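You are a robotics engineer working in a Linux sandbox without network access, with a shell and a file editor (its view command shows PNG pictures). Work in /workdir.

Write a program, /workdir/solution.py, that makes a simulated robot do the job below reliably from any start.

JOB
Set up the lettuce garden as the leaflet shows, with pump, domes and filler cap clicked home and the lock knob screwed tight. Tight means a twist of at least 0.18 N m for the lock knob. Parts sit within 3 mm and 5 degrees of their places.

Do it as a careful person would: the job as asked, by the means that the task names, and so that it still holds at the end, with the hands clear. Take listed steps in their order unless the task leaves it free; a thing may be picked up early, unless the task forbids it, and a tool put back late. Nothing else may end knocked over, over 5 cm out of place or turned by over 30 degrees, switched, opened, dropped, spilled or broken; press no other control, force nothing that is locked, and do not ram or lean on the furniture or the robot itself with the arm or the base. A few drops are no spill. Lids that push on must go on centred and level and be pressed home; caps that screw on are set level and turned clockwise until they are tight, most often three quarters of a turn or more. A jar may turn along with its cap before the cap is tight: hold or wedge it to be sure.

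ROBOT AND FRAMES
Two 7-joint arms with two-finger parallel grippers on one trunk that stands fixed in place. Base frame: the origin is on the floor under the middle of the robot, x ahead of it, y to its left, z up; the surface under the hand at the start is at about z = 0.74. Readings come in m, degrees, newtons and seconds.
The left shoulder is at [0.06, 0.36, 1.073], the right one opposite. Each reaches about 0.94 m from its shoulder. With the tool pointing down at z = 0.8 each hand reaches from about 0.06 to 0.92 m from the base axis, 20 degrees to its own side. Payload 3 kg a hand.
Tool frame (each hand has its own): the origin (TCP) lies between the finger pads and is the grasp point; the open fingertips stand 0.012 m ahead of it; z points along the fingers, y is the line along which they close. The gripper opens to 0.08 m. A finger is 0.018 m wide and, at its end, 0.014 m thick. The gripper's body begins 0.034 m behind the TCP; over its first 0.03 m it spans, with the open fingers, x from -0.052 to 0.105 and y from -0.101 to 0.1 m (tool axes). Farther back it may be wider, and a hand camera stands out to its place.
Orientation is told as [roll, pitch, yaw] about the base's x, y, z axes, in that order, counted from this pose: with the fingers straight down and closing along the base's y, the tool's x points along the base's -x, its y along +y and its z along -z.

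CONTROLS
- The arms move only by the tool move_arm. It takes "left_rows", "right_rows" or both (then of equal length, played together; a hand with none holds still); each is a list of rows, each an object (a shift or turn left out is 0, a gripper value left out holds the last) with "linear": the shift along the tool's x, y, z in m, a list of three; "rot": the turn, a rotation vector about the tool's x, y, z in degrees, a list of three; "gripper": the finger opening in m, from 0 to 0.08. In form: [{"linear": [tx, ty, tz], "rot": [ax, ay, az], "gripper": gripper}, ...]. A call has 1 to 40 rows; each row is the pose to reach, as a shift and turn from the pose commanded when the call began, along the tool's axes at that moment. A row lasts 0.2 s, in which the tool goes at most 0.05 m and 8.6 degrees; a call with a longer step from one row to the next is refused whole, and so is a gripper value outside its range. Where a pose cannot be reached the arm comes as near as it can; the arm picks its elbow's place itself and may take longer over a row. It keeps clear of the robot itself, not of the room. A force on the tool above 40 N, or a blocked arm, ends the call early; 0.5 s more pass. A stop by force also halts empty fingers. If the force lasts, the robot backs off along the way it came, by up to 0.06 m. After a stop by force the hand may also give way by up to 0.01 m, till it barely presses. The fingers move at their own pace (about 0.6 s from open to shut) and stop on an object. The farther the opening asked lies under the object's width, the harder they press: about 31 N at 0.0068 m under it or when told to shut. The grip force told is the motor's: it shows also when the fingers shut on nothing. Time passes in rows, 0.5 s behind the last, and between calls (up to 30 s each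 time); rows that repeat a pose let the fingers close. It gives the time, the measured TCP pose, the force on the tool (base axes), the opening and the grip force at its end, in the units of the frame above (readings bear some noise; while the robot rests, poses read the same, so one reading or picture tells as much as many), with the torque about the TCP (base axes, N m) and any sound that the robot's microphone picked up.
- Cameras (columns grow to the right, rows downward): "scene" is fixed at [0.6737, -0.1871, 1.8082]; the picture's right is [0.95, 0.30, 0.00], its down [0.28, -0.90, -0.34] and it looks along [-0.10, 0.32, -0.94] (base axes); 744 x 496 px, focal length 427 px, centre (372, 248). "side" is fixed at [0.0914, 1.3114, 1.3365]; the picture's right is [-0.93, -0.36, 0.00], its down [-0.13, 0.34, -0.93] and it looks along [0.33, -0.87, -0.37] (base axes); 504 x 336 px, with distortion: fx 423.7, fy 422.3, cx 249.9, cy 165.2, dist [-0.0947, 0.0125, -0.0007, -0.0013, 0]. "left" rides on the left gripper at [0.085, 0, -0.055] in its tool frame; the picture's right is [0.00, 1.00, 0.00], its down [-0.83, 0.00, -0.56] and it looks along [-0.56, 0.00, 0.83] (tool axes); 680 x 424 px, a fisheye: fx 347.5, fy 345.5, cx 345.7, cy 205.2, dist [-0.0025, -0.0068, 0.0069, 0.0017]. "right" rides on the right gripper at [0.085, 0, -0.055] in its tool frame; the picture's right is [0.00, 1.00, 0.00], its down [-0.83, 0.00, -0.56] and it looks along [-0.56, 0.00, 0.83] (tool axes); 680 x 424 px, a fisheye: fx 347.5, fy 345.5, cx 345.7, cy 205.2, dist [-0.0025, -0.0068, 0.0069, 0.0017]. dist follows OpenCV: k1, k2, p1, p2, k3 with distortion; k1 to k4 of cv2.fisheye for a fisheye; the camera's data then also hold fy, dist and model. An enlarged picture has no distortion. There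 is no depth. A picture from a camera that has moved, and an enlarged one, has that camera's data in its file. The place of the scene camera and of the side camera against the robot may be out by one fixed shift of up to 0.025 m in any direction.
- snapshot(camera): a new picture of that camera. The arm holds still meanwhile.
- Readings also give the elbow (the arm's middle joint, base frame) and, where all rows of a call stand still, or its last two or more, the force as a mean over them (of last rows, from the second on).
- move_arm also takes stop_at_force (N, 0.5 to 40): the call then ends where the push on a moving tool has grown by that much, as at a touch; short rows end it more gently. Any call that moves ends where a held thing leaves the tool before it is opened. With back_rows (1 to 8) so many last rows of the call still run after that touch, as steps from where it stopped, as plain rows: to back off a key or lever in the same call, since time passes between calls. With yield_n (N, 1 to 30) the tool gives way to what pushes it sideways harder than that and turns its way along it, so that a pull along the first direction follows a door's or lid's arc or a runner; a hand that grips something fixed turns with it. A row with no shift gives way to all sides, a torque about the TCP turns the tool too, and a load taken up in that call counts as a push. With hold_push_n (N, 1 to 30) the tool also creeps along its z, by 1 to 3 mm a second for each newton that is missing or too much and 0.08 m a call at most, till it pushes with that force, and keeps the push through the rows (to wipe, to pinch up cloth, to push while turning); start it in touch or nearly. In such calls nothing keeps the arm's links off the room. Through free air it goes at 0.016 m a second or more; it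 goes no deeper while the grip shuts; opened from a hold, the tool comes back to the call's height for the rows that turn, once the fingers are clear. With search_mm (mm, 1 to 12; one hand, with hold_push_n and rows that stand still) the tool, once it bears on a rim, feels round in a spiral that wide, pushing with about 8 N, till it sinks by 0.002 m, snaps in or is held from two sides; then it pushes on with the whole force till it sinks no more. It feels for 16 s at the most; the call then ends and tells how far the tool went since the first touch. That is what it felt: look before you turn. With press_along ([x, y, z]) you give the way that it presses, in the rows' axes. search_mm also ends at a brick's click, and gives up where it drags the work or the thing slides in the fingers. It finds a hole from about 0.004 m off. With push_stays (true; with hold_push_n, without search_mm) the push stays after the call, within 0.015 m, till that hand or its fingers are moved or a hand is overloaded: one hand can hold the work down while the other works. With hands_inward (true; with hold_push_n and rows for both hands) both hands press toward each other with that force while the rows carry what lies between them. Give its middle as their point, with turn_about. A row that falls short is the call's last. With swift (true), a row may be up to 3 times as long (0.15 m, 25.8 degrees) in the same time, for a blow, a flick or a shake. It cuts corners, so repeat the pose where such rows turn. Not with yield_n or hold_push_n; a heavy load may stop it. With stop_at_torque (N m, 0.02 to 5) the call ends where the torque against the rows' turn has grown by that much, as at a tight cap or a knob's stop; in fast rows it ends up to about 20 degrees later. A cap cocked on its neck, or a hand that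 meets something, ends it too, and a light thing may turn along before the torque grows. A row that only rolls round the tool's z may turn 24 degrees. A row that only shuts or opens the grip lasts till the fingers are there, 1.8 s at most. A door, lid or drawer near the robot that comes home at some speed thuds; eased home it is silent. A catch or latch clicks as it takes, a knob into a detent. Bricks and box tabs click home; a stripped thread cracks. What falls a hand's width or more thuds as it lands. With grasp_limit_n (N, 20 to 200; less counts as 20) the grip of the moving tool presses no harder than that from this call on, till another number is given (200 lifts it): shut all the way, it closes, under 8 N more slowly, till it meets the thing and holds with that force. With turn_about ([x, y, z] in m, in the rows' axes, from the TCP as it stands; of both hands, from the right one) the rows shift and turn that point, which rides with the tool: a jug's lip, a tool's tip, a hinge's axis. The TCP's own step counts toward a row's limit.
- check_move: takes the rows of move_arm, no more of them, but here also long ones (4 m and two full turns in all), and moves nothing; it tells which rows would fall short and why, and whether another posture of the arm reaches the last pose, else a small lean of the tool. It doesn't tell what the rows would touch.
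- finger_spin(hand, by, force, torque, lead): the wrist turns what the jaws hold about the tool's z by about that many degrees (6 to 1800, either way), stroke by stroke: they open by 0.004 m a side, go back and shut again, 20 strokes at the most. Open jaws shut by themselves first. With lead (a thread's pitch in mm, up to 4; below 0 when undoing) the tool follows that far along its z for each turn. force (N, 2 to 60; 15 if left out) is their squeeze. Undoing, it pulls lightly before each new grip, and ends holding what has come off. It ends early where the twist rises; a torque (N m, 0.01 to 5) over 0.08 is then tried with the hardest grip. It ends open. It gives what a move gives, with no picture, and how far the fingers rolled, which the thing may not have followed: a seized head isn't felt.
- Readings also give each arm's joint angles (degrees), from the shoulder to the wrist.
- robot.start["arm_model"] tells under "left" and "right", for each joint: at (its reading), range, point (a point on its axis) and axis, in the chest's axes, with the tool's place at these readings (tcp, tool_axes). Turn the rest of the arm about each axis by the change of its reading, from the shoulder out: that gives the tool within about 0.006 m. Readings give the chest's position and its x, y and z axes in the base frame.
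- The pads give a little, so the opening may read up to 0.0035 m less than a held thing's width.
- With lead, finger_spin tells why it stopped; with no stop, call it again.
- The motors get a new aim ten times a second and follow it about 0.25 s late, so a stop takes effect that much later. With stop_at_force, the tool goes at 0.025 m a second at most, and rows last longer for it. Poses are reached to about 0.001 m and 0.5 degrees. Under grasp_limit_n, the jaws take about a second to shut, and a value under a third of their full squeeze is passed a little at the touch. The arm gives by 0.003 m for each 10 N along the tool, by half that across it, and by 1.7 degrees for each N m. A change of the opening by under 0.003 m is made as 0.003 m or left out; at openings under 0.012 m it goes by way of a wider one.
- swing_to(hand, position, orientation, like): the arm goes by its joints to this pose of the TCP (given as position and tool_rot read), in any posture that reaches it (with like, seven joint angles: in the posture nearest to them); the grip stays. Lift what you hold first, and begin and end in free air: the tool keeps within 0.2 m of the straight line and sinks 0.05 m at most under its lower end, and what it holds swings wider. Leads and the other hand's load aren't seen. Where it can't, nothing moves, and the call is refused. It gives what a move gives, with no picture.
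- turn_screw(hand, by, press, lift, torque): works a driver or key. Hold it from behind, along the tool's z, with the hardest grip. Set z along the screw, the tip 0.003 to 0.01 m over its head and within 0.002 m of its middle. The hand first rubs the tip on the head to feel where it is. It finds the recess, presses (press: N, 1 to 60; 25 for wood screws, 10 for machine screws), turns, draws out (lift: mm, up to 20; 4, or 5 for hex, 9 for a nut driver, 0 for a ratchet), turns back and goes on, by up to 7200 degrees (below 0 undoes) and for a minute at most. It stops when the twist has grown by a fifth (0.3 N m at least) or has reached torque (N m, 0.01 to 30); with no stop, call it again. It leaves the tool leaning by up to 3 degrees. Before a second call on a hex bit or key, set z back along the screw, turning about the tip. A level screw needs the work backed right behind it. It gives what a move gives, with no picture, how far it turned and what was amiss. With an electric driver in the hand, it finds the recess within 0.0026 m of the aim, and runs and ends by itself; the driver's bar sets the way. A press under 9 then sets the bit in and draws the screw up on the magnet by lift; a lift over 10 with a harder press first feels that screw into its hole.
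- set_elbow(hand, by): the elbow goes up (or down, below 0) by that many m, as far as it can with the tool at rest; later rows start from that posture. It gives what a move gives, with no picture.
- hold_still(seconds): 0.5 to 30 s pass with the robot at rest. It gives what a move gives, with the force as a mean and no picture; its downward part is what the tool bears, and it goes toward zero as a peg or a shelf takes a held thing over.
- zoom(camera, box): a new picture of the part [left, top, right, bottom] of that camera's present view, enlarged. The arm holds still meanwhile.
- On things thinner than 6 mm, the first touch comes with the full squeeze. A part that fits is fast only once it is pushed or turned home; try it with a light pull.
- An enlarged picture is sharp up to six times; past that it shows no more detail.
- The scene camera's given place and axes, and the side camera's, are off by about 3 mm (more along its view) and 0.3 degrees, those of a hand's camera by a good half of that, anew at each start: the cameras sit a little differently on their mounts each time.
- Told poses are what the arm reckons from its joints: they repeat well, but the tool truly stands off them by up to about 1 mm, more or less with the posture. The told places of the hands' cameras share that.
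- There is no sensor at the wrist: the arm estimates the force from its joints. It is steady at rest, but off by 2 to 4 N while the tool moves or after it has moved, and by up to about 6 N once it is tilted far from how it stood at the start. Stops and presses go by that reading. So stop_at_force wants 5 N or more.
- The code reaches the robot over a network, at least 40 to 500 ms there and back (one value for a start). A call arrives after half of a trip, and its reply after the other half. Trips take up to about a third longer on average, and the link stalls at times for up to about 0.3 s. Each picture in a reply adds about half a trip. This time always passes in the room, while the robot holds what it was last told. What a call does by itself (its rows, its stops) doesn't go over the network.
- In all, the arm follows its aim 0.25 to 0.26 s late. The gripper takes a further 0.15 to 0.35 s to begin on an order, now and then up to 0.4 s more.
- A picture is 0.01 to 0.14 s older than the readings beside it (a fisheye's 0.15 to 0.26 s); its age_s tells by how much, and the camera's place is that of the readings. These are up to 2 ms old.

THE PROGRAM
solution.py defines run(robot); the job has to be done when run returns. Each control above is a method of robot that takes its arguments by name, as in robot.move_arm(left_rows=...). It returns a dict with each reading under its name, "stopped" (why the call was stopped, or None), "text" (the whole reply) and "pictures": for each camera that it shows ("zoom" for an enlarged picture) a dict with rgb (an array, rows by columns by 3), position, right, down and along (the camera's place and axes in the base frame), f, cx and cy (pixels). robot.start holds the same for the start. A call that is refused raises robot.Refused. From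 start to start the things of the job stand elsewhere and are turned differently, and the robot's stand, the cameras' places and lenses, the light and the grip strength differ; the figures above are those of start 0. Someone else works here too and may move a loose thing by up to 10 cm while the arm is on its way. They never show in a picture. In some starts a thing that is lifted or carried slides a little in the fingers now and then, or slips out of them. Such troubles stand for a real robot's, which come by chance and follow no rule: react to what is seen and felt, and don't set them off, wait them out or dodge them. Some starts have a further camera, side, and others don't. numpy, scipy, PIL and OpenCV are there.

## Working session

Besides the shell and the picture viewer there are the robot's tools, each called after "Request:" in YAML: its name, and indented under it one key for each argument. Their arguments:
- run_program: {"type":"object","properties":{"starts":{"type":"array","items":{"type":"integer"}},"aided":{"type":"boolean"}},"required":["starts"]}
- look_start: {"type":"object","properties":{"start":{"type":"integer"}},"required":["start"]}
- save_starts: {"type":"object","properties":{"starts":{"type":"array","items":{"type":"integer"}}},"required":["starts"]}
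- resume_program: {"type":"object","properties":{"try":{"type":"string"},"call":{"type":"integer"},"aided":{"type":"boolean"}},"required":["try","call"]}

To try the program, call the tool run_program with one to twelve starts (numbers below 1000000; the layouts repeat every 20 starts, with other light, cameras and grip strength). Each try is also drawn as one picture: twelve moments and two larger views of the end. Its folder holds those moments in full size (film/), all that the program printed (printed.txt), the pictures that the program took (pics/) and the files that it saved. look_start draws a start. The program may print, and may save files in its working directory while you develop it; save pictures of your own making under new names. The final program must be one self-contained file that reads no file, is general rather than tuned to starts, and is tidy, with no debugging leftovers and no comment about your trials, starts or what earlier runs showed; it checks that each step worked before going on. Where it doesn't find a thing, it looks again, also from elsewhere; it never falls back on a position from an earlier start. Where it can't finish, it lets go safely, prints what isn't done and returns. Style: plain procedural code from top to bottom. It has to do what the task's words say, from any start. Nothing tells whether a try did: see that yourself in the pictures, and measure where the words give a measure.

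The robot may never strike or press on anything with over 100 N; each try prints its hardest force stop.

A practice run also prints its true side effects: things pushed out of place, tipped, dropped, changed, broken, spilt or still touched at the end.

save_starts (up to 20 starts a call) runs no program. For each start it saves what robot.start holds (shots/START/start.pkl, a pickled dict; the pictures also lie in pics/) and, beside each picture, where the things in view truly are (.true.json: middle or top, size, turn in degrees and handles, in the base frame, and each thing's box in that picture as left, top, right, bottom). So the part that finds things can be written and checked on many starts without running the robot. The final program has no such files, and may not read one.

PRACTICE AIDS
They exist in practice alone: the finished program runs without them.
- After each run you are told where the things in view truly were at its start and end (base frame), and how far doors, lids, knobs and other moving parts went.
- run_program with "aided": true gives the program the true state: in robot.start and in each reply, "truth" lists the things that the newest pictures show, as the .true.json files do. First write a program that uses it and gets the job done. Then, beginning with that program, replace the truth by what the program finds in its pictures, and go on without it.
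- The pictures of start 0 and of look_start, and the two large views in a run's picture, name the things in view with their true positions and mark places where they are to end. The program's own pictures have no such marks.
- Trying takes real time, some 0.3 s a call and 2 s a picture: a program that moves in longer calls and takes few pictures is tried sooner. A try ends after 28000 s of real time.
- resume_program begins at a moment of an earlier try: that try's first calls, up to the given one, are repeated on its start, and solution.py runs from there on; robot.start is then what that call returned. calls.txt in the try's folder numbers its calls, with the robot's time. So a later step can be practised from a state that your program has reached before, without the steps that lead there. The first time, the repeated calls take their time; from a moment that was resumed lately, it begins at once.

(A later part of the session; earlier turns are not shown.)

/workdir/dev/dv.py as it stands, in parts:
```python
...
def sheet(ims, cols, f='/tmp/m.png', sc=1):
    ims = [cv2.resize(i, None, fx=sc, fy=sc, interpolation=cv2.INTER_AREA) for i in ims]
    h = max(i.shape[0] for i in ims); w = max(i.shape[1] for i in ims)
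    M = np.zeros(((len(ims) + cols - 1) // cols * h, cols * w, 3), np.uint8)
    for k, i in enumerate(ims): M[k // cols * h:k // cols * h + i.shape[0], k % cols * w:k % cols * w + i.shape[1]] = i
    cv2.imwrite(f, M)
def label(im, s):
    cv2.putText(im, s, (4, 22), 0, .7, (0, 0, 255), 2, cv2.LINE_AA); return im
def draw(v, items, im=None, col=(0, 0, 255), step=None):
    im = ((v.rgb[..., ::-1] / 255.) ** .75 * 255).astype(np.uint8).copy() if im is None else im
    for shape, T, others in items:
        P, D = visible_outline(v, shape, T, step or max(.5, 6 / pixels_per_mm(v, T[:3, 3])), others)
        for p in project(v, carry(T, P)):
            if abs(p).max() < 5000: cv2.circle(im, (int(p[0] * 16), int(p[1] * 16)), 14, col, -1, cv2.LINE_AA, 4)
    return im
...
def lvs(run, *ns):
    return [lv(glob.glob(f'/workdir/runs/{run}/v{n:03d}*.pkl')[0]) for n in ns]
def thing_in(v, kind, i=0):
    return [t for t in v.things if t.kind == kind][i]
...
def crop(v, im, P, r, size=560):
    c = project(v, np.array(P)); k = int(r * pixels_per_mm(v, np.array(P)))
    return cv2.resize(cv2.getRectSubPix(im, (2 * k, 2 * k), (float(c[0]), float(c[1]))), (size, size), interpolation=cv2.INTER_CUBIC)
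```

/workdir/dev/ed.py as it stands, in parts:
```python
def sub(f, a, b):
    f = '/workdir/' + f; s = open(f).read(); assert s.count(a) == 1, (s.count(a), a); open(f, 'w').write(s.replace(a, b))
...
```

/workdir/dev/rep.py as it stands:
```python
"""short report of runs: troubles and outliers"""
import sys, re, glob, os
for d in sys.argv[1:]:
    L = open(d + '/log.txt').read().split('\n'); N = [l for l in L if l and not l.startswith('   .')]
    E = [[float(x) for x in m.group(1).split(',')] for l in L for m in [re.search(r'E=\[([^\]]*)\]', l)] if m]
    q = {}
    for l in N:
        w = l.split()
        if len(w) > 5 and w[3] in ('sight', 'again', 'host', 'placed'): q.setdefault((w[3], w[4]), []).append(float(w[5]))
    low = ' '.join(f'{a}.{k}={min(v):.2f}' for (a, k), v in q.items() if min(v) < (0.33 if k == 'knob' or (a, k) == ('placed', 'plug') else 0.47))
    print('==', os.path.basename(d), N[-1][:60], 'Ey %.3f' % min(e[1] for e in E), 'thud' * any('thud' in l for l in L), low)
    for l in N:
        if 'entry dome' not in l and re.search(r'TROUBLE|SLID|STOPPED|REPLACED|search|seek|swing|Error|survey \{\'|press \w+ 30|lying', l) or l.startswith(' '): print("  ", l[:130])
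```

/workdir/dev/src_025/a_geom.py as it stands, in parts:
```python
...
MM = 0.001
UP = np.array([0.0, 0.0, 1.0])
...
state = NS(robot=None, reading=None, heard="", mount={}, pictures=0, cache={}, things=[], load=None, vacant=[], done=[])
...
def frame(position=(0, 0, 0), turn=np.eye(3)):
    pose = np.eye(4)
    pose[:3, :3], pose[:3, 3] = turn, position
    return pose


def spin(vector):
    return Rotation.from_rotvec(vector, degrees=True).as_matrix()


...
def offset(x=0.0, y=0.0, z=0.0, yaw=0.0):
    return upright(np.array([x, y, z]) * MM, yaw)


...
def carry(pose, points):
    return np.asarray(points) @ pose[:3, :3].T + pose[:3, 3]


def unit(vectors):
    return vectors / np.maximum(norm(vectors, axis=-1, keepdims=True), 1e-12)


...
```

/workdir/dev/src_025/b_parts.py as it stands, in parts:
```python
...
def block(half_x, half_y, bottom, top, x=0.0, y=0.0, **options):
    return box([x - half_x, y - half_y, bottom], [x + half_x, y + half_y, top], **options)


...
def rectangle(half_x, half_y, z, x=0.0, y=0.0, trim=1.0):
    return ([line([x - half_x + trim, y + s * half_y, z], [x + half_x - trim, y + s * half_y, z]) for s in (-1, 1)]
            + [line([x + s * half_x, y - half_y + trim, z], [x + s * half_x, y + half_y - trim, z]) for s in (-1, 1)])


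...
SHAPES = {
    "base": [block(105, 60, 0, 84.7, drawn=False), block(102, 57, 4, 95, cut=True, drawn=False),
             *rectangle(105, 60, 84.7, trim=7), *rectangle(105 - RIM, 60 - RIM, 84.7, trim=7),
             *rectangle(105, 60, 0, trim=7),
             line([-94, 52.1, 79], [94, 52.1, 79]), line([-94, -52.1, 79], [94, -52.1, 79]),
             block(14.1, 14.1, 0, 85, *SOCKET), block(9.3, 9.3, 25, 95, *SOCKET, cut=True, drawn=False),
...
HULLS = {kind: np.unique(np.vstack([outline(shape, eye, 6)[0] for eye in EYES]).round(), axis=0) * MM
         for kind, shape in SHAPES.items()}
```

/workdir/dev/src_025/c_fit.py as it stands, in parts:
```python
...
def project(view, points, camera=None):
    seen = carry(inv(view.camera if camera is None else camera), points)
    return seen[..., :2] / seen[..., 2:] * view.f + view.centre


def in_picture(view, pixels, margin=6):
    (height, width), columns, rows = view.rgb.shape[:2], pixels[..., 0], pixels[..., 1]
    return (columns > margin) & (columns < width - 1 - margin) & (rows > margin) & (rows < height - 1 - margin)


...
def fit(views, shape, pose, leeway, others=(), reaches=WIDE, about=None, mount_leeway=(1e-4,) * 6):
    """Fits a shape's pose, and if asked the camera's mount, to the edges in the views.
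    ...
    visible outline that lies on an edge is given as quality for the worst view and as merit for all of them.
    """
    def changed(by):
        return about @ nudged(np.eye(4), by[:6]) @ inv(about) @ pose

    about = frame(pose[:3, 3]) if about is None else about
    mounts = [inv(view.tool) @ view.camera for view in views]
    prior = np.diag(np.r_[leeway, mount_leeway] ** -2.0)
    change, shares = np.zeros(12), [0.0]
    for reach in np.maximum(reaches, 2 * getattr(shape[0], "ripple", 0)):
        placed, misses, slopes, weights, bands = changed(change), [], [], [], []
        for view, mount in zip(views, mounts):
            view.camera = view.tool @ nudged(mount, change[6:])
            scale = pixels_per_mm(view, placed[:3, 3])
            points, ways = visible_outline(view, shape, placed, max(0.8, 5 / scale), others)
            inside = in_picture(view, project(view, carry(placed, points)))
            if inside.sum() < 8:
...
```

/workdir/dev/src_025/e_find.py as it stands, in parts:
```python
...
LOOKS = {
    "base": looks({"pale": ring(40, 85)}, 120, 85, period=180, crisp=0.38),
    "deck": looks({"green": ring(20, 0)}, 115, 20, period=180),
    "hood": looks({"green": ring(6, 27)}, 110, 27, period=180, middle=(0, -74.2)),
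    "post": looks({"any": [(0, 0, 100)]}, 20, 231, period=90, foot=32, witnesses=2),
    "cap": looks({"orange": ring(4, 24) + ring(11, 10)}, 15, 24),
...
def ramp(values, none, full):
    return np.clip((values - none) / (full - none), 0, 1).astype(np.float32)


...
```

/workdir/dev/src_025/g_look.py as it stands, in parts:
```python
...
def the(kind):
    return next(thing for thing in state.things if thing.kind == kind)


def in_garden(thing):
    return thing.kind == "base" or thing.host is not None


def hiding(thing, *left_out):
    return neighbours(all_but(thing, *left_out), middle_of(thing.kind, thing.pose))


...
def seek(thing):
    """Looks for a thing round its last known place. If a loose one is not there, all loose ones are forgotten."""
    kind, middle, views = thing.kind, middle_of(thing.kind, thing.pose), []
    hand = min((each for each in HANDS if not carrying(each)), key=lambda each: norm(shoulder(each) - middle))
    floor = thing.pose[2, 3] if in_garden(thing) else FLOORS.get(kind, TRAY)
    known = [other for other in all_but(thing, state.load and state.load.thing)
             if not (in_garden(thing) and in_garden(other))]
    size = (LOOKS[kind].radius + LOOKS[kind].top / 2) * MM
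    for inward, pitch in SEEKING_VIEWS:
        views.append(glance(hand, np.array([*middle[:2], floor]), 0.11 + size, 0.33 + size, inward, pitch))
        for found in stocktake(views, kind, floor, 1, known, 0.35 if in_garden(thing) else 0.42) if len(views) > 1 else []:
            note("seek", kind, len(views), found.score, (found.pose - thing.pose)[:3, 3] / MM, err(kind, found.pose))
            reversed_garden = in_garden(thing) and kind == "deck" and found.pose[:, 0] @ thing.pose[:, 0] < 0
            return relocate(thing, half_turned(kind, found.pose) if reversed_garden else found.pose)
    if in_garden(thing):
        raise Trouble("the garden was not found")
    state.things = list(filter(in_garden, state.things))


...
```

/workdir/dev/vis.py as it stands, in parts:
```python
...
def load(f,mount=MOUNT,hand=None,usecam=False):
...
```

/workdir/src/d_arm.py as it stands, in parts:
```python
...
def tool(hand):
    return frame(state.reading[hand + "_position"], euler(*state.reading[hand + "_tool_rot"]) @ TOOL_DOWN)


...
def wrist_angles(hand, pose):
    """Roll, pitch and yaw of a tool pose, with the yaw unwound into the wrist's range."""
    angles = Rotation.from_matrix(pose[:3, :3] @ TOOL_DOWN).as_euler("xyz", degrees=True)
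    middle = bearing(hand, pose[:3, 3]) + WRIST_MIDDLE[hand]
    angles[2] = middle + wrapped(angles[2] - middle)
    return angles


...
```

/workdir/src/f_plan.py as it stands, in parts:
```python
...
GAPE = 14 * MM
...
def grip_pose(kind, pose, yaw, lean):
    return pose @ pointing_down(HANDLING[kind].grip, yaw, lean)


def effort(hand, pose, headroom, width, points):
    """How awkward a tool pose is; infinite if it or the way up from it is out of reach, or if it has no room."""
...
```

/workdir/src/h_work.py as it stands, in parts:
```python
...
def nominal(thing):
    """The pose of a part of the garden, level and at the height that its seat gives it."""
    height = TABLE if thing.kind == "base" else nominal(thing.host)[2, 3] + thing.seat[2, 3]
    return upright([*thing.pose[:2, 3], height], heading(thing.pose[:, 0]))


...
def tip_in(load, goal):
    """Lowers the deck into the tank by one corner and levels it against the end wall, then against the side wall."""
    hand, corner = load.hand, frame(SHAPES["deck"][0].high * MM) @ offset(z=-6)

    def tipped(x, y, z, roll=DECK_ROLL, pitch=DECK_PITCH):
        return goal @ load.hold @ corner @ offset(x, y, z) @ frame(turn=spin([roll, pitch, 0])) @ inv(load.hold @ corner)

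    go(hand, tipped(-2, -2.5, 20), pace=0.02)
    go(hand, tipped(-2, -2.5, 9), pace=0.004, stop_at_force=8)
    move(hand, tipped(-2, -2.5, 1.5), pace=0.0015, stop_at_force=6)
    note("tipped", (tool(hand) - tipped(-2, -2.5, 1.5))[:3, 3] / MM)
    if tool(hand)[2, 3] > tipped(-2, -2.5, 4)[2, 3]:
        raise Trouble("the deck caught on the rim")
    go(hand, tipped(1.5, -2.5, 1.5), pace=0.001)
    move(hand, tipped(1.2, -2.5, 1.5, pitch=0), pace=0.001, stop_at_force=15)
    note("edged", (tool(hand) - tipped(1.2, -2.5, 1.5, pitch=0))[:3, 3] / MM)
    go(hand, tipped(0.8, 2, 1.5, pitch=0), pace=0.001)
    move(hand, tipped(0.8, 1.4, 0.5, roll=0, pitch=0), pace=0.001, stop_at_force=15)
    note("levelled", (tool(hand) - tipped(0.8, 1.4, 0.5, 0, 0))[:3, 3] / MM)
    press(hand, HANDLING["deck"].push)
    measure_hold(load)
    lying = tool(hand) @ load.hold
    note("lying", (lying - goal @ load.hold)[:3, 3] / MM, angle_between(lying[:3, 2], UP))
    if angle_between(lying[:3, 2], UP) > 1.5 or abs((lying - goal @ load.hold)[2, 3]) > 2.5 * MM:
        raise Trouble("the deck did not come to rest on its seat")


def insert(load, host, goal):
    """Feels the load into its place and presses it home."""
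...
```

View /tmp/m.png

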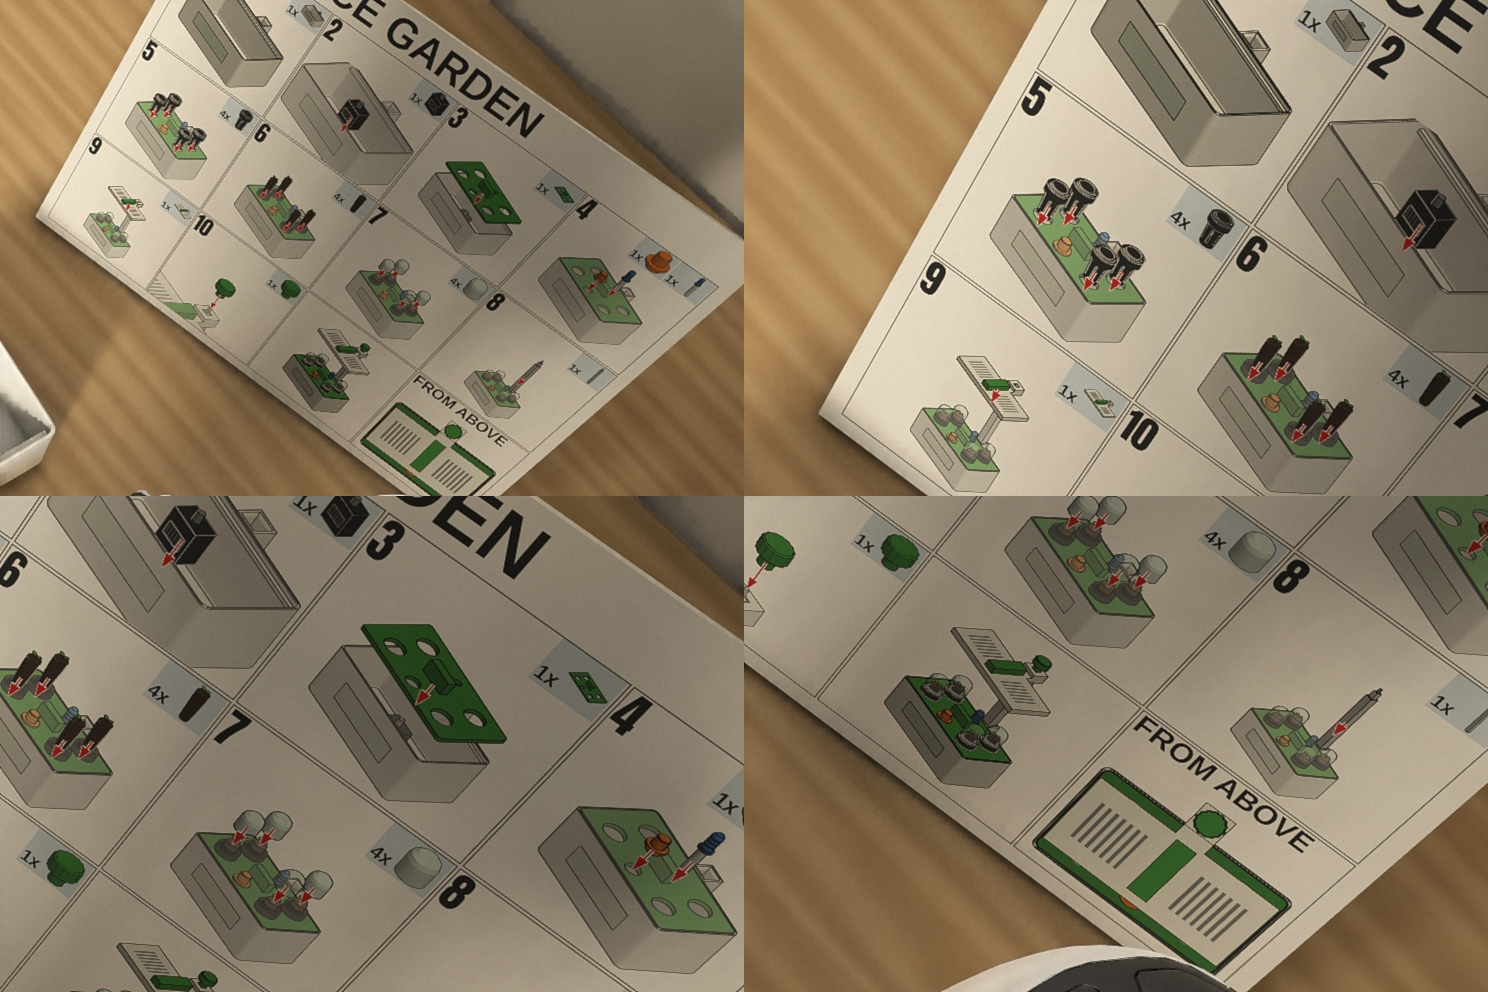

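```bash
cd /workdir; cat > /tmp/l.py <<'E'
exec(open('/workdir/dev/dv.py').read())
ims=[]
for run in ('026_start92','026_start86','026_start77'):
    last=lvs(run,21)[0]; P=thing_in(last,'pump').pose
    c=[]
    for v in lvs(run,*range(1,23)):
        p=P[:3,3]+UP*.02
        if in_picture(v,project(v,p),30):
            e=unit(carry(inv(P),v.camera[:3,3])); c.append((e[1],v))
    c.sort(key=lambda x:x[0])
    for e,v in c[:2]+c[-2:]:
        im=((v.rgb[...,::-1]/255.)**.5*255).astype(np.uint8)
        ims.append(label(crop(v,im,P[:3,3]+UP*.02,35,300),'%s %.2f'%(v.name[:4],e)))
sheet(ims,4)
E
python /tmp/l.py
```

```text
(no output)
```

View /tmp/m.png

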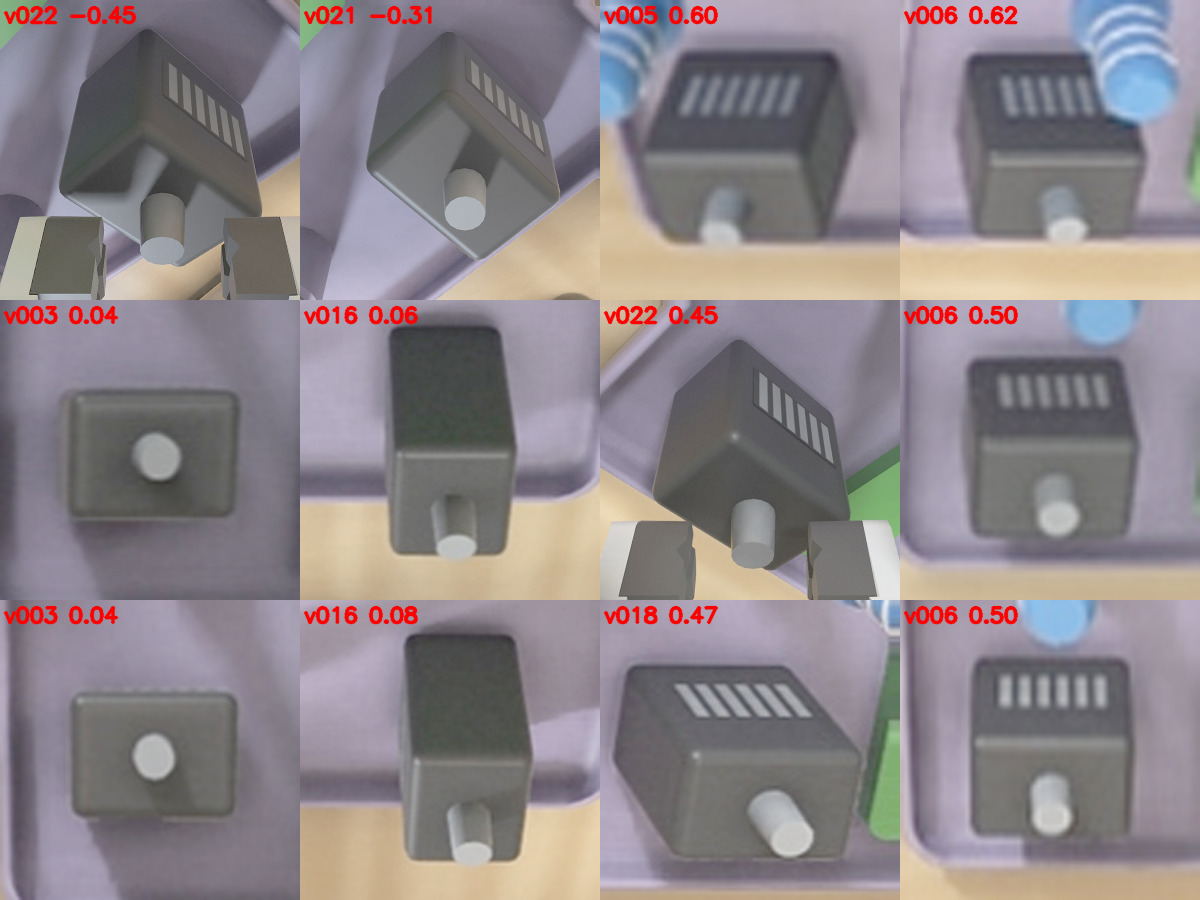

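```bash
cd /workdir; cat > dev/final.sh <<'E'
#!/bin/bash
cd /workdir; cat src/[a-z]_*.py | grep -vE '^\s*note\(' > ${1:-solution.py}; python -m py_compile ${1:-solution.py} && wc -l ${1:-solution.py}; awk 'length>120{print FILENAME": "FNR": "length}' ${1:-solution.py}
E
chmod +x dev/final.sh; dev/final.sh /tmp/final.py; python -m pyflakes /tmp/final.py 2>&1 | head -3; grep -H -E 'TROUBLE.*(slipped|left the|not gripped|askew)' runs/01[3-9]*/log.txt runs/02*/log.txt | sed 's/runs\///; s/\/log.txt:/ /' | cut -c1-100
```

```text
1451 /tmp/final.py
/tmp/final.py: 135: 121
/tmp/final.py: 306: 123
/tmp/final.py: 392: 122
/tmp/final.py: 641: 125
/tmp/final.py: 670: 121
/tmp/final.py: 880: 122
/tmp/final.py: 1023: 123
/tmp/final.py: 1106: 123
/tmp/final.py: 1137: 121
/tmp/final.py: 1190: 121
python3.13: No module named pyflakes
018_start60 #627 v139 TROUBLE hood the left arm was stopped: stopped in row 4 (left hand): the held 
018_start66 #110 v26 TROUBLE deck the left arm was stopped: stopped in row 7 (left hand): the held t
020_start66 #158 v37 c56 TROUBLE cap the cap was not gripped
021_start66 #91 v22 c54 TROUBLE pump the left arm was stopped: stopped in row 5 (left hand): the hel
021_start66 #127 v29 c56 TROUBLE pump the left arm was stopped: stopped in row 5 (left hand): the he
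022_start68 #581 v124 c111 TROUBLE post the post has left the fingers
022_start75 #130 v30 c63 TROUBLE deck the left arm was stopped: stopped in row 4 (left hand): the he
023_start77 #577 v123 c89 TROUBLE post the post has slipped
024_start86 #576 v123 c98 TROUBLE post the post has slipped
026_start90 #130 v30 c65 TROUBLE deck the deck has slipped
026_start90 #647 v138 c110 TROUBLE hood the hood has slipped
```

```bash
cd /workdir; grep -nE '^.{121,}$' src/*.py | grep -v 'note('
```

```text
src/b_parts.py:45:             block(21.6, 16.6, 4.2, 13.7), block(18.6, 13.6, 4, 20, cut=True, drawn=False), *rectangle(18.6, 13.6, 4.4)],
src/c_fit.py:61:    slopes = np.array([np.sqrt(np.square(down * np.cos(a) - across * np.sin(a)) @ np.ones(3, np.float32)) for a in angles])
src/c_fit.py:147:                                - edges) * normals).sum(1) for x in change + np.vstack([np.zeros(12), np.eye(12) / 100])])
src/e_find.py:65:        "clear": lambda: ramp(green - red - around(green - red), 0.02, 0.08) * ramp(green - np.maximum(red, blue), 0.2, 0.1),
src/e_find.py:94:        turned = [frame(pivot, spin(axes[2] * turn * k)) @ frame(-pivot) @ pose for k in (range(-2, 3) if turn else [0])]
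src/f_plan.py:91:            for pose, headroom, width in ((start, 0.1, how.width + GAPE), (goal, how.entry + 0.03, how.width + GAPE / 2)):
src/g_look.py:135:        for found in stocktake(views, kind, floor, 1, known, 0.35 if in_garden(thing) else 0.42) if len(views) > 1 else []:
src/h_work.py:69:    roll, tilt = (0.01, 0.01) if kind == "knob" else (0.3, np.degrees(2 * MM / norm(HULLS[kind] - how.grip, axis=1).max()))
src/h_work.py:102:    """Measures the part that is to take the load, most closely round a point. The deck serves as a guide to the base."""
src/h_work.py:157:        return goal @ load.hold @ corner @ offset(x, y, z) @ frame(turn=spin([roll, pitch, 0])) @ inv(load.hold @ corner)
```

```bash
cd /workdir; cat > /tmp/e.py <<'E'
import sys; sys.path.insert(0,'/workdir/dev')
from ed import *
sub('src/b_parts.py','''block(18.6, 13.6, 4, 20, cut=True, drawn=False), *rectangle(18.6, 13.6, 4.4)],''','''block(18.6, 13.6, 4, 20, cut=True, drawn=False),
             *rectangle(18.6, 13.6, 4.4)],''')
sub('src/c_fit.py','''    slopes = np.array([np.sqrt(np.square(down * np.cos(a) - across * np.sin(a)) @ np.ones(3, np.float32)) for a in angles])''','''    slopes = np.array([np.sqrt(np.square(down * np.cos(a) - across * np.sin(a)) @ np.ones(3, np.float32))
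                       for a in angles])''')
sub('src/c_fit.py','''                                - edges) * normals).sum(1) for x in change + np.vstack([np.zeros(12), np.eye(12) / 100])])''','''                                - edges) * normals).sum(1) for x in change + probes])''')
sub('src/c_fit.py','''    change, shares = np.zeros(12), [0.0]''','''    probes = np.vstack([np.zeros(12), np.eye(12) / 100])
    change, shares = np.zeros(12), [0.0]''')
sub('src/e_find.py','''0.02, 0.08) * ramp(green - np.maximum(red, blue), 0.2, 0.1),''','''0.02, 0.08)
                         * ramp(green - np.maximum(red, blue), 0.2, 0.1),''')
sub('src/e_find.py','''        turned = [frame(pivot, spin(axes[2] * turn * k)) @ frame(-pivot) @ pose for k in (range(-2, 3) if turn else [0])]''','''        turned = [frame(pivot, spin(axes[2] * turn * k)) @ frame(-pivot) @ pose
                  for k in (range(-2, 3) if turn else [0])]''')
sub('src/f_plan.py','''            for pose, headroom, width in ((start, 0.1, how.width + GAPE), (goal, how.entry + 0.03, how.width + GAPE / 2)):
                poses = {yaw: grip_pose(kind, pose, yaw, lean) for yaw in how.yaws}
                ends.append([(yaw, effort(hand, at, headroom, width, points), wrist_angles(hand, at)[2])''','''            for pose, headroom, gape in ((start, 0.1, GAPE), (goal, how.entry + 0.03, GAPE / 2)):
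                poses = {yaw: grip_pose(kind, pose, yaw, lean) for yaw in how.yaws}
                ends.append([(yaw, effort(hand, at, headroom, how.width + gape, points), wrist_angles(hand, at)[2])''')
sub('src/g_look.py','''    size = (LOOKS[kind].radius + LOOKS[kind].top / 2) * MM
''','''    size, bar = (LOOKS[kind].radius + LOOKS[kind].top / 2) * MM, 0.35 if in_garden(thing) else 0.42
''')
sub('src/g_look.py','''known, 0.35 if in_garden(thing) else 0.42) if len''','''known, bar) if len''')
sub('src/h_work.py','''    roll, tilt = (0.01, 0.01) if kind == "knob" else (0.3, np.degrees(2 * MM / norm(HULLS[kind] - how.grip, axis=1).max()))''','''    lever = norm(HULLS[kind] - how.grip, axis=1).max()
    roll, tilt = (0.01, 0.01) if kind == "knob" else (0.3, np.degrees(2 * MM / lever))''')
sub('src/h_work.py','''    """Measures the part that is to take the load, most closely round a point. The deck serves as a guide to the base."""''','''    """Measures the part that is to take the load, most closely round a point. The deck is a guide to the base."""''')
sub('src/h_work.py','''        return goal @ load.hold @ corner @ offset(x, y, z) @ frame(turn=spin([roll, pitch, 0])) @ inv(load.hold @ corner)''','''        return goal @ corner @ offset(x, y, z) @ frame(turn=spin([roll, pitch, 0])) @ inv(corner)''')
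sub('src/h_work.py','''    hand, corner = load.hand, frame(SHAPES["deck"][0].high * MM) @ offset(z=-6)''','''    hand, corner = load.hand, load.hold @ frame(SHAPES["deck"][0].high * MM) @ offset(z=-6)''')
E
python /tmp/e.py; dev/final.sh /tmp/final.py; dev/mk.sh dev/m_run.py; sed -i 's/|lying//' dev/rep.py
```

```text
1457 /tmp/final.py
1530 solution.py
```

Request:
run_program:
  starts: [98,99,100,101,102,103]
  aided: true

```text
start 98: the program ran to its end; ended at 1312 s after 685 calls; force stops 0; side effects: none; picture: runs/028_start98/film.png
truly, at the start (base frame, m): garden base middle [0.566, 0.137, 0.782], turned 103.0 degrees; grow deck middle [0.602, 0.453, 0.757], turned -89.0 degrees; water gauge middle [0.566, 0.312, 0.785], turned -89.0 degrees; grow basket middle [0.501, 0.524, 0.771], turned -89.0 degrees; seed plug middle [0.442, 0.523, 0.774], turned -89.0 degrees; grow basket middle [0.502, 0.456, 0.771], turned -89.0 degrees; seed plug middle [0.443, 0.455, 0.774], turned -89.0 degrees; grow basket middle [0.502, 0.388, 0.771], turned -89.0 degrees; seed plug middle [0.443, 0.387, 0.774], turned -89.0 degrees; grow basket middle [0.503, 0.32, 0.771], turned -89.0 degrees; seed plug middle [0.444, 0.319, 0.774], turned -89.0 degrees; lamp post middle [0.65, -0.269, 0.859], turned -90.0 degrees; lamp hood middle [0.605, -0.126, 0.757], turned -90.0 degrees; water pump middle [0.631, 0.313, 0.768], turned -89.0 degrees; grow dome middle [0.422, 0.052, 0.758], turned -86.0 degrees; grow dome middle [0.469, -0.113, 0.762], turned -90.0 degrees
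truly, at the end (base frame, m): garden base middle [0.565, 0.138, 0.782], turned 103.0 degrees; grow deck middle [0.58, 0.142, 0.832], turned 103.0 degrees; water gauge middle [0.545, 0.134, 0.811], turned -91.0 degrees; grow basket middle [0.54, 0.195, 0.812], turned -92.0 degrees; seed plug middle [0.541, 0.195, 0.819], turned -76.0 degrees; grow basket middle [0.593, 0.208, 0.812], turned -119.0 degrees; seed plug middle [0.594, 0.208, 0.819], turned -64.0 degrees; grow basket middle [0.621, 0.088, 0.812], turned -120.0 degrees; seed plug middle [0.621, 0.089, 0.819], turned -61.0 degrees; grow basket middle [0.568, 0.075, 0.812], turned -56.0 degrees; seed plug middle [0.567, 0.075, 0.819], turned -93.0 degrees; lamp post middle [0.508, 0.125, 0.881], turned -77.0 degrees; lamp hood middle [0.559, 0.137, 0.978], turned 103.0 degrees; water pump middle [0.579, 0.141, 0.77], turned -77.0 degrees; grow dome middle [0.621, 0.088, 0.855], turned -89.0 degrees; grow dome middle [0.593, 0.208, 0.855], turned -38.0 degrees
At the gauge: the deck is not where it was.
The lettuce garden is set up.

start 99: the program ran to its end; ended at 1124 s after 656 calls; force stops 0; side effects: none; picture: runs/028_start99/film.png
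truly, at the start (base frame, m): garden base middle [0.703, -0.005, 0.782], turned 27.0 degrees; grow deck middle [0.762, 0.315, 0.757], turned -90.0 degrees; water gauge middle [0.725, 0.175, 0.785], turned -90.0 degrees; grow basket middle [0.662, 0.387, 0.771], turned -90.0 degrees; seed plug middle [0.603, 0.387, 0.774], turned -90.0 degrees; grow basket middle [0.662, 0.319, 0.771], turned -90.0 degrees; seed plug middle [0.603, 0.319, 0.774], turned -90.0 degrees; grow basket middle [0.662, 0.251, 0.771], turned -90.0 degrees; seed plug middle [0.603, 0.251, 0.774], turned -90.0 degrees; grow basket middle [0.662, 0.183, 0.771], turned -90.0 degrees; seed plug middle [0.603, 0.183, 0.774], turned -90.0 degrees; lamp post middle [0.801, -0.421, 0.859], turned -86.0 degrees; lamp hood middle [0.744, -0.283, 0.757], turned -86.0 degrees; water pump middle [0.79, 0.175, 0.768], turned -90.0 degrees; grow dome middle [0.602, -0.216, 0.762], turned -86.0 degrees; grow dome middle [0.607, -0.281, 0.762], turned -86.0 degrees
truly, at the end (base frame, m): garden base middle [0.703, -0.005, 0.782], turned 27.0 degrees; grow deck middle [0.71, -0.016, 0.832], turned 27.0 degrees; water gauge middle [0.693, 0.016, 0.811], turned -122.0 degrees; grow basket middle [0.668, -0.068, 0.812], turned -107.0 degrees; seed plug middle [0.667, -0.068, 0.819], turned -92.0 degrees; grow basket middle [0.643, -0.021, 0.812], turned -106.0 degrees; seed plug middle [0.643, -0.02, 0.819], turned -60.0 degrees; grow basket middle [0.778, -0.012, 0.812], turned 0.0 degrees; seed plug middle [0.778, -0.011, 0.819], turned -106.0 degrees; grow basket middle [0.753, 0.037, 0.812], turned -124.0 degrees; seed plug middle [0.754, 0.036, 0.819], turned -92.0 degrees; lamp post middle [0.676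, 0.048, 0.881], turned -63.0 degrees; lamp hood middle [0.7, 0.001, 0.978], turned 27.0 degrees; water pump middle [0.71, -0.017, 0.77], turned -153.0 degrees; grow dome middle [0.753, 0.037, 0.855], turned -119.0 degrees; grow dome middle [0.778, -0.012, 0.855], turned -55.0 degrees
The lettuce garden is set up.

start 100: the program ran to its end; ended at 1161 s after 685 calls; force stops 0; side effects: none; picture: runs/028_start100/film.png
truly, at the start (base frame, m): garden base middle [0.588, 0.155, 0.782], turned -84.0 degrees; grow deck middle [0.612, 0.465, 0.757], turned -90.0 degrees; water gauge middle [0.575, 0.325, 0.785], turned -90.0 degrees; grow basket middle [0.512, 0.537, 0.771], turned -90.0 degrees; seed plug middle [0.453, 0.537, 0.774], turned -90.0 degrees; grow basket middle [0.512, 0.469, 0.771], turned -90.0 degrees; seed plug middle [0.453, 0.469, 0.774], turned -90.0 degrees; grow basket middle [0.512, 0.401, 0.771], turned -90.0 degrees; seed plug middle [0.453, 0.401, 0.774], turned -90.0 degrees; grow basket middle [0.512, 0.333, 0.771], turned -90.0 degrees; seed plug middle [0.453, 0.333, 0.774], turned -90.0 degrees; lamp post middle [0.655, -0.269, 0.859], turned -91.0 degrees; lamp hood middle [0.611, -0.126, 0.757], turned -91.0 degrees; water pump middle [0.64, 0.325, 0.768], turned -90.0 degrees; grow dome middle [0.457, 0.064, 0.758], turned -30.0 degrees; grow dome middle [0.475, -0.112, 0.762], turned -91.0 degrees
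truly, at the end (base frame, m): garden base middle [0.589, 0.155, 0.782], turned -84.0 degrees; grow deck middle [0.575, 0.154, 0.832], turned -84.0 degrees; water gauge middle [0.612, 0.158, 0.811], turned -99.0 degrees; grow basket middle [0.61, 0.096, 0.812], turned -85.0 degrees; seed plug middle [0.61, 0.096, 0.819], turned -84.0 degrees; grow basket middle [0.555, 0.09, 0.812], turned -130.0 degrees; seed plug middle [0.556, 0.09, 0.819], turned -113.0 degrees; grow basket middle [0.597, 0.218, 0.812], turned -40.0 degrees; seed plug middle [0.597, 0.218, 0.819], turned -116.0 degrees; grow basket middle [0.543, 0.213, 0.812], turned -41.0 degrees; seed plug middle [0.543, 0.213, 0.819], turned -57.0 degrees; lamp post middle [0.647, 0.161, 0.881], turned -84.0 degrees; lamp hood middle [0.595, 0.155, 0.978], turned -85.0 degrees; water pump middle [0.575, 0.154, 0.77], turned -84.0 degrees; grow dome middle [0.543, 0.213, 0.855], turned -24.0 degrees; grow dome middle [0.597, 0.218, 0.855], turned -43.0 degrees
The lettuce garden is set up.

start 101: the program ran to its end; ended at 1287 s after 689 calls; force stops 0; side effects: none; picture: runs/028_start101/film.png
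truly, at the start (base frame, m): garden base middle [0.641, 0.156, 0.782], turned -7.0 degrees; grow deck middle [0.717, 0.445, 0.757], turned -87.0 degrees; water gauge middle [0.688, 0.304, 0.785], turned -87.0 degrees; grow basket middle [0.613, 0.512, 0.771], turned -87.0 degrees; seed plug middle [0.554, 0.508, 0.774], turned -87.0 degrees; grow basket middle [0.617, 0.444, 0.771], turned -87.0 degrees; seed plug middle [0.558, 0.44, 0.774], turned -87.0 degrees; grow basket middle [0.62, 0.376, 0.771], turned -87.0 degrees; seed plug middle [0.562, 0.372, 0.774], turned -87.0 degrees; grow basket middle [0.624, 0.308, 0.771], turned -87.0 degrees; seed plug middle [0.566, 0.304, 0.774], turned -87.0 degrees; lamp post middle [0.755, -0.273, 0.859], turned -93.0 degrees; lamp hood middle [0.717, -0.129, 0.757], turned -93.0 degrees; water pump middle [0.753, 0.307, 0.768], turned -87.0 degrees; grow dome middle [0.719, 0.031, 0.758], turned -104.0 degrees; grow dome middle [0.582, -0.109, 0.762], turned -93.0 degrees
truly, at the end (base frame, m): garden base middle [0.643, 0.156, 0.782], turned -7.0 degrees; grow deck middle [0.642, 0.142, 0.832], turned -7.0 degrees; water gauge middle [0.646, 0.178, 0.811], turned -34.0 degrees; grow basket middle [0.701, 0.108, 0.812], turned -174.0 degrees; seed plug middle [0.708, 0.162, 0.819], turned -94.0 degrees; grow basket middle [0.584, 0.176, 0.812], turned -49.0 degrees; seed plug middle [0.7, 0.108, 0.819], turned -74.0 degrees; grow basket middle [0.578, 0.124, 0.812], turned -49.0 degrees; seed plug middle [0.578, 0.124, 0.819], turned -66.0 degrees; grow basket middle [0.708, 0.162, 0.812], turned -63.0 degrees; seed plug middle [0.583, 0.176, 0.819], turned -64.0 degrees; lamp post middle [0.65, 0.214, 0.881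], turned -97.0 degrees; lamp hood middle [0.644, 0.162, 0.978], turned -7.0 degrees; water pump middle [0.641, 0.142, 0.77], turned -7.0 degrees; grow dome middle [0.708, 0.162, 0.855], turned 158.0 degrees; grow dome middle [0.584, 0.176, 0.855], turned -103.0 degrees
The lettuce garden is set up.

start 102: the program ran to its end; ended at 1131 s after 656 calls; force stops 0; side effects: none; picture: runs/028_start102/film.png
truly, at the start (base frame, m): garden base middle [0.48, -0.009, 0.782], turned -3.0 degrees; grow deck middle [0.612, 0.265, 0.757], turned -90.0 degrees; water gauge middle [0.575, 0.125, 0.785], turned -90.0 degrees; grow basket middle [0.512, 0.337, 0.771], turned -90.0 degrees; seed plug middle [0.453, 0.337, 0.774], turned -90.0 degrees; grow basket middle [0.512, 0.269, 0.771], turned -90.0 degrees; seed plug middle [0.453, 0.269, 0.774], turned -90.0 degrees; grow basket middle [0.512, 0.201, 0.771], turned -90.0 degrees; seed plug middle [0.453, 0.201, 0.774], turned -90.0 degrees; grow basket middle [0.512, 0.133, 0.771], turned -90.0 degrees; seed plug middle [0.453, 0.133, 0.774], turned -90.0 degrees; lamp post middle [0.653, -0.432, 0.859], turned -81.0 degrees; lamp hood middle [0.585, -0.299, 0.757], turned -81.0 degrees; water pump middle [0.64, 0.125, 0.768], turned -90.0 degrees; grow dome middle [0.411, -0.133, 0.758], turned 44.0 degrees; grow dome middle [0.449, -0.308, 0.762], turned -81.0 degrees
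truly, at the end (base frame, m): garden base middle [0.481, -0.009, 0.782], turned -3.0 degrees; grow deck middle [0.481, -0.022, 0.832], turned -3.0 degrees; water gauge middle [0.483, 0.014, 0.811], turned -93.0 degrees; grow basket middle [0.417, -0.047, 0.812], turned -48.0 degrees; seed plug middle [0.417, -0.047, 0.819], turned -123.0 degrees; grow basket middle [0.421, 0.008, 0.812], turned -137.0 degrees; seed plug middle [0.421, 0.008, 0.819], turned -93.0 degrees; grow basket middle [0.541, -0.051, 0.812], turned -138.0 degrees; seed plug middle [0.542, -0.051, 0.819], turned -63.0 degrees; grow basket middle [0.544, 0.003, 0.812], turned -49.0 degrees; seed plug middle [0.544, 0.003, 0.819], turned -49.0 degrees; lamp post middle [0.484, 0.05, 0.881], turned -93.0 degrees; lamp hood middle [0.482, -0.002, 0.978], turned -3.0 degrees; water pump middle [0.481, -0.023, 0.77], turned -2.0 degrees; grow dome middle [0.544, 0.003, 0.855], turned 40.0 degrees; grow dome middle [0.421, 0.008, 0.855], turned -54.0 degrees
The lettuce garden is set up.

start 103: the program ran to its end; ended at 1288 s after 657 calls; force stops 0; side effects: none; picture: runs/028_start103/film.png
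truly, at the start (base frame, m): garden base middle [0.634, 0.02, 0.782], turned 169.0 degrees; grow deck middle [0.712, 0.315, 0.757], turned -90.0 degrees; water gauge middle [0.675, 0.175, 0.785], turned -90.0 degrees; grow basket middle [0.612, 0.387, 0.771], turned -90.0 degrees; seed plug middle [0.553, 0.387, 0.774], turned -90.0 degrees; grow basket middle [0.612, 0.319, 0.771], turned -90.0 degrees; seed plug middle [0.553, 0.319, 0.774], turned -90.0 degrees; grow basket middle [0.612, 0.251, 0.771], turned -90.0 degrees; seed plug middle [0.553, 0.251, 0.774], turned -90.0 degrees; grow basket middle [0.612, 0.183, 0.771], turned -90.0 degrees; seed plug middle [0.553, 0.183, 0.774], turned -90.0 degrees; lamp post middle [0.73, -0.448, 0.859], turned -95.0 degrees; lamp hood middle [0.697, -0.302, 0.757], turned -95.0 degrees; water pump middle [0.74, 0.175, 0.768], turned -90.0 degrees; grow dome middle [0.535, -0.117, 0.758], turned -31.0 degrees; grow dome middle [0.563, -0.277, 0.762], turned -95.0 degrees
truly, at the end (base frame, m): garden base middle [0.634, 0.02, 0.782], turned 169.0 degrees; grow deck middle [0.637, 0.034, 0.832], turned 169.0 degrees; water gauge middle [0.63, -0.002, 0.811], turned -41.0 degrees; grow basket middle [0.704, 0.049, 0.812], turned -56.0 degrees; seed plug middle [0.704, 0.05, 0.819], turned -115.0 degrees; grow basket middle [0.693, -0.004, 0.812], turned -56.0 degrees; seed plug middle [0.694, -0.005, 0.819], turned -83.0 degrees; grow basket middle [0.582, 0.073, 0.812], turned -55.0 degrees; seed plug middle [0.583, 0.074, 0.819], turned -115.0 degrees; grow basket middle [0.572, 0.019, 0.812], turned -71.0 degrees; seed plug middle [0.572, 0.019, 0.819], turned -57.0 degrees; lamp post middle [0.622, -0.038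, 0.881], turned -101.0 degrees; lamp hood middle [0.633, 0.013, 0.978], turned 168.0 degrees; water pump middle [0.636, 0.033, 0.77], turned -11.0 degrees; grow dome middle [0.572, 0.019, 0.855], turned -30.0 degrees; grow dome middle [0.582, 0.073, 0.855], turned -74.0 degrees
The lettuce garden is set up.
```

```bash
cd /workdir; python dev/rep.py runs/028*
```

```text
== 028_start100 #685 v141 c98 real 745 calls 685 Ey -0.399  host.base=0.46
== 028_start101 #689 v141 c98 real 787 calls 689 Ey -0.399  placed.post=0.44
   #309 v69 c66 hold SLID basket 0.222 0.871 [-0.57  0.12  5.45] [-0.03 -1.37  0.  ] err [-0.1 -1.3  2.3] yaw 0 tilt 1
   #671 v139 c96 hold SLID knob 0.253 0.671 [-1.44  0.23  4.21] [ 0.   -0.03 -0.  ] err -
== 028_start102 #656 v138 c100 real 713 calls 656 Ey -0.400  
== 028_start103 #657 v138 c104 real 800 calls 657 Ey -0.398  
== 028_start98 #685 v143 c101 real 782 calls 685 Ey -0.399  host.deck=0.41
   #222 v50 c58 TROUBLE gauge the deck is not where it was
   #234 v52 c59 seek deck 2 0.701 [ 0.73 -1.26 -0.29] err [ 0.1 -1.4  1.1] yaw 1 tilt 0
   #332 v74 c69 hold SLID basket 0.424 0.898 [-0.01  0.02 -1.57] [ 0.31 -0.32  0.  ] err [ 0.7 -0.3  1.5] yaw 0 tilt 0
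   #674 v143 c101 entry knob STOPPED [-0.31 -0.25  3.62]
== 028_start99 #656 v138 c98 real 744 calls 656 Ey -0.398  
   #645 v138 c98 entry knob STOPPED [0.13 0.22 3.83]
```

```bash
cd /workdir; grep -E 'host deck|placed deck|guide' runs/028_start98/log.txt | cut -c1-130; cat > /tmp/l.py <<'E'
exec(open('/workdir/dev/dv.py').read())
ims=[]
for v in lvs('028_start98',49,50,54,55):
    state.things=v.things; d=the('deck'); others=hiding(d,v.load.thing)+[(SHAPES[v.load.thing.kind],v.tool@v.load.hold)]
    f=fit([v],SHAPES['deck'],nominal(d),[2,2,.15,.03,.03,1],others)
    ims.append(label(draw(v,[(SHAPES['deck'],f.pose,others)]),'%s %.2f'%(v.name[:4],f.quality)))
sheet(ims,4,sc=.6)
E
python /tmp/l.py
```

```text
#151 v35 c55 placed deck 0.836 [-1.36  1.06  0.78] 0.247 False err [ 1.7 -1.5  0.4] yaw 0 tilt 0
#193 v45 c57 host deck 0.81 [0.12 0.18 1.42] 0.0713 err [ 0.4 -0.1  1.4] yaw 0 tilt 0
#222 v50 c58 host deck 0.415 [ 0.12 -0.31  0.41] 0.023 err [-0.5 -0.4  0.4] yaw -0 tilt 0
#244 v55 c60 host deck 0.891 [0.4018, 1.1983, 0.9746] 0.0711 err [ 0.5 -0.2  1. ] yaw 0 tilt 0
#275 v62 c63 host deck 0.9 [-0.12 -0.12  1.35] 0.0156 err [ 0.4 -0.3  1.3] yaw 0 tilt 0
#306 v69 c67 host deck 0.818 [0.3042, -0.2231, 1.1829] 0.0396 err [ 0.7 -0.5  1.2] yaw 0 tilt 0
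#336 v76 c70 host deck 0.94 [-0.56  0.41  1.29] 0.0685 err [ 0.2 -0.1  1.3] yaw 0 tilt 0
#367 v83 c73 host deck 0.535 [-0.97 -0.39  0.19] 0.00785 err [-0.8 -0.5  0.2] yaw -0 tilt 0
#612 v130 c90 guide deck 0.763 [0.19 0.43 0.06] err [1.2 0.1 0.1] yaw 0 tilt 0
```

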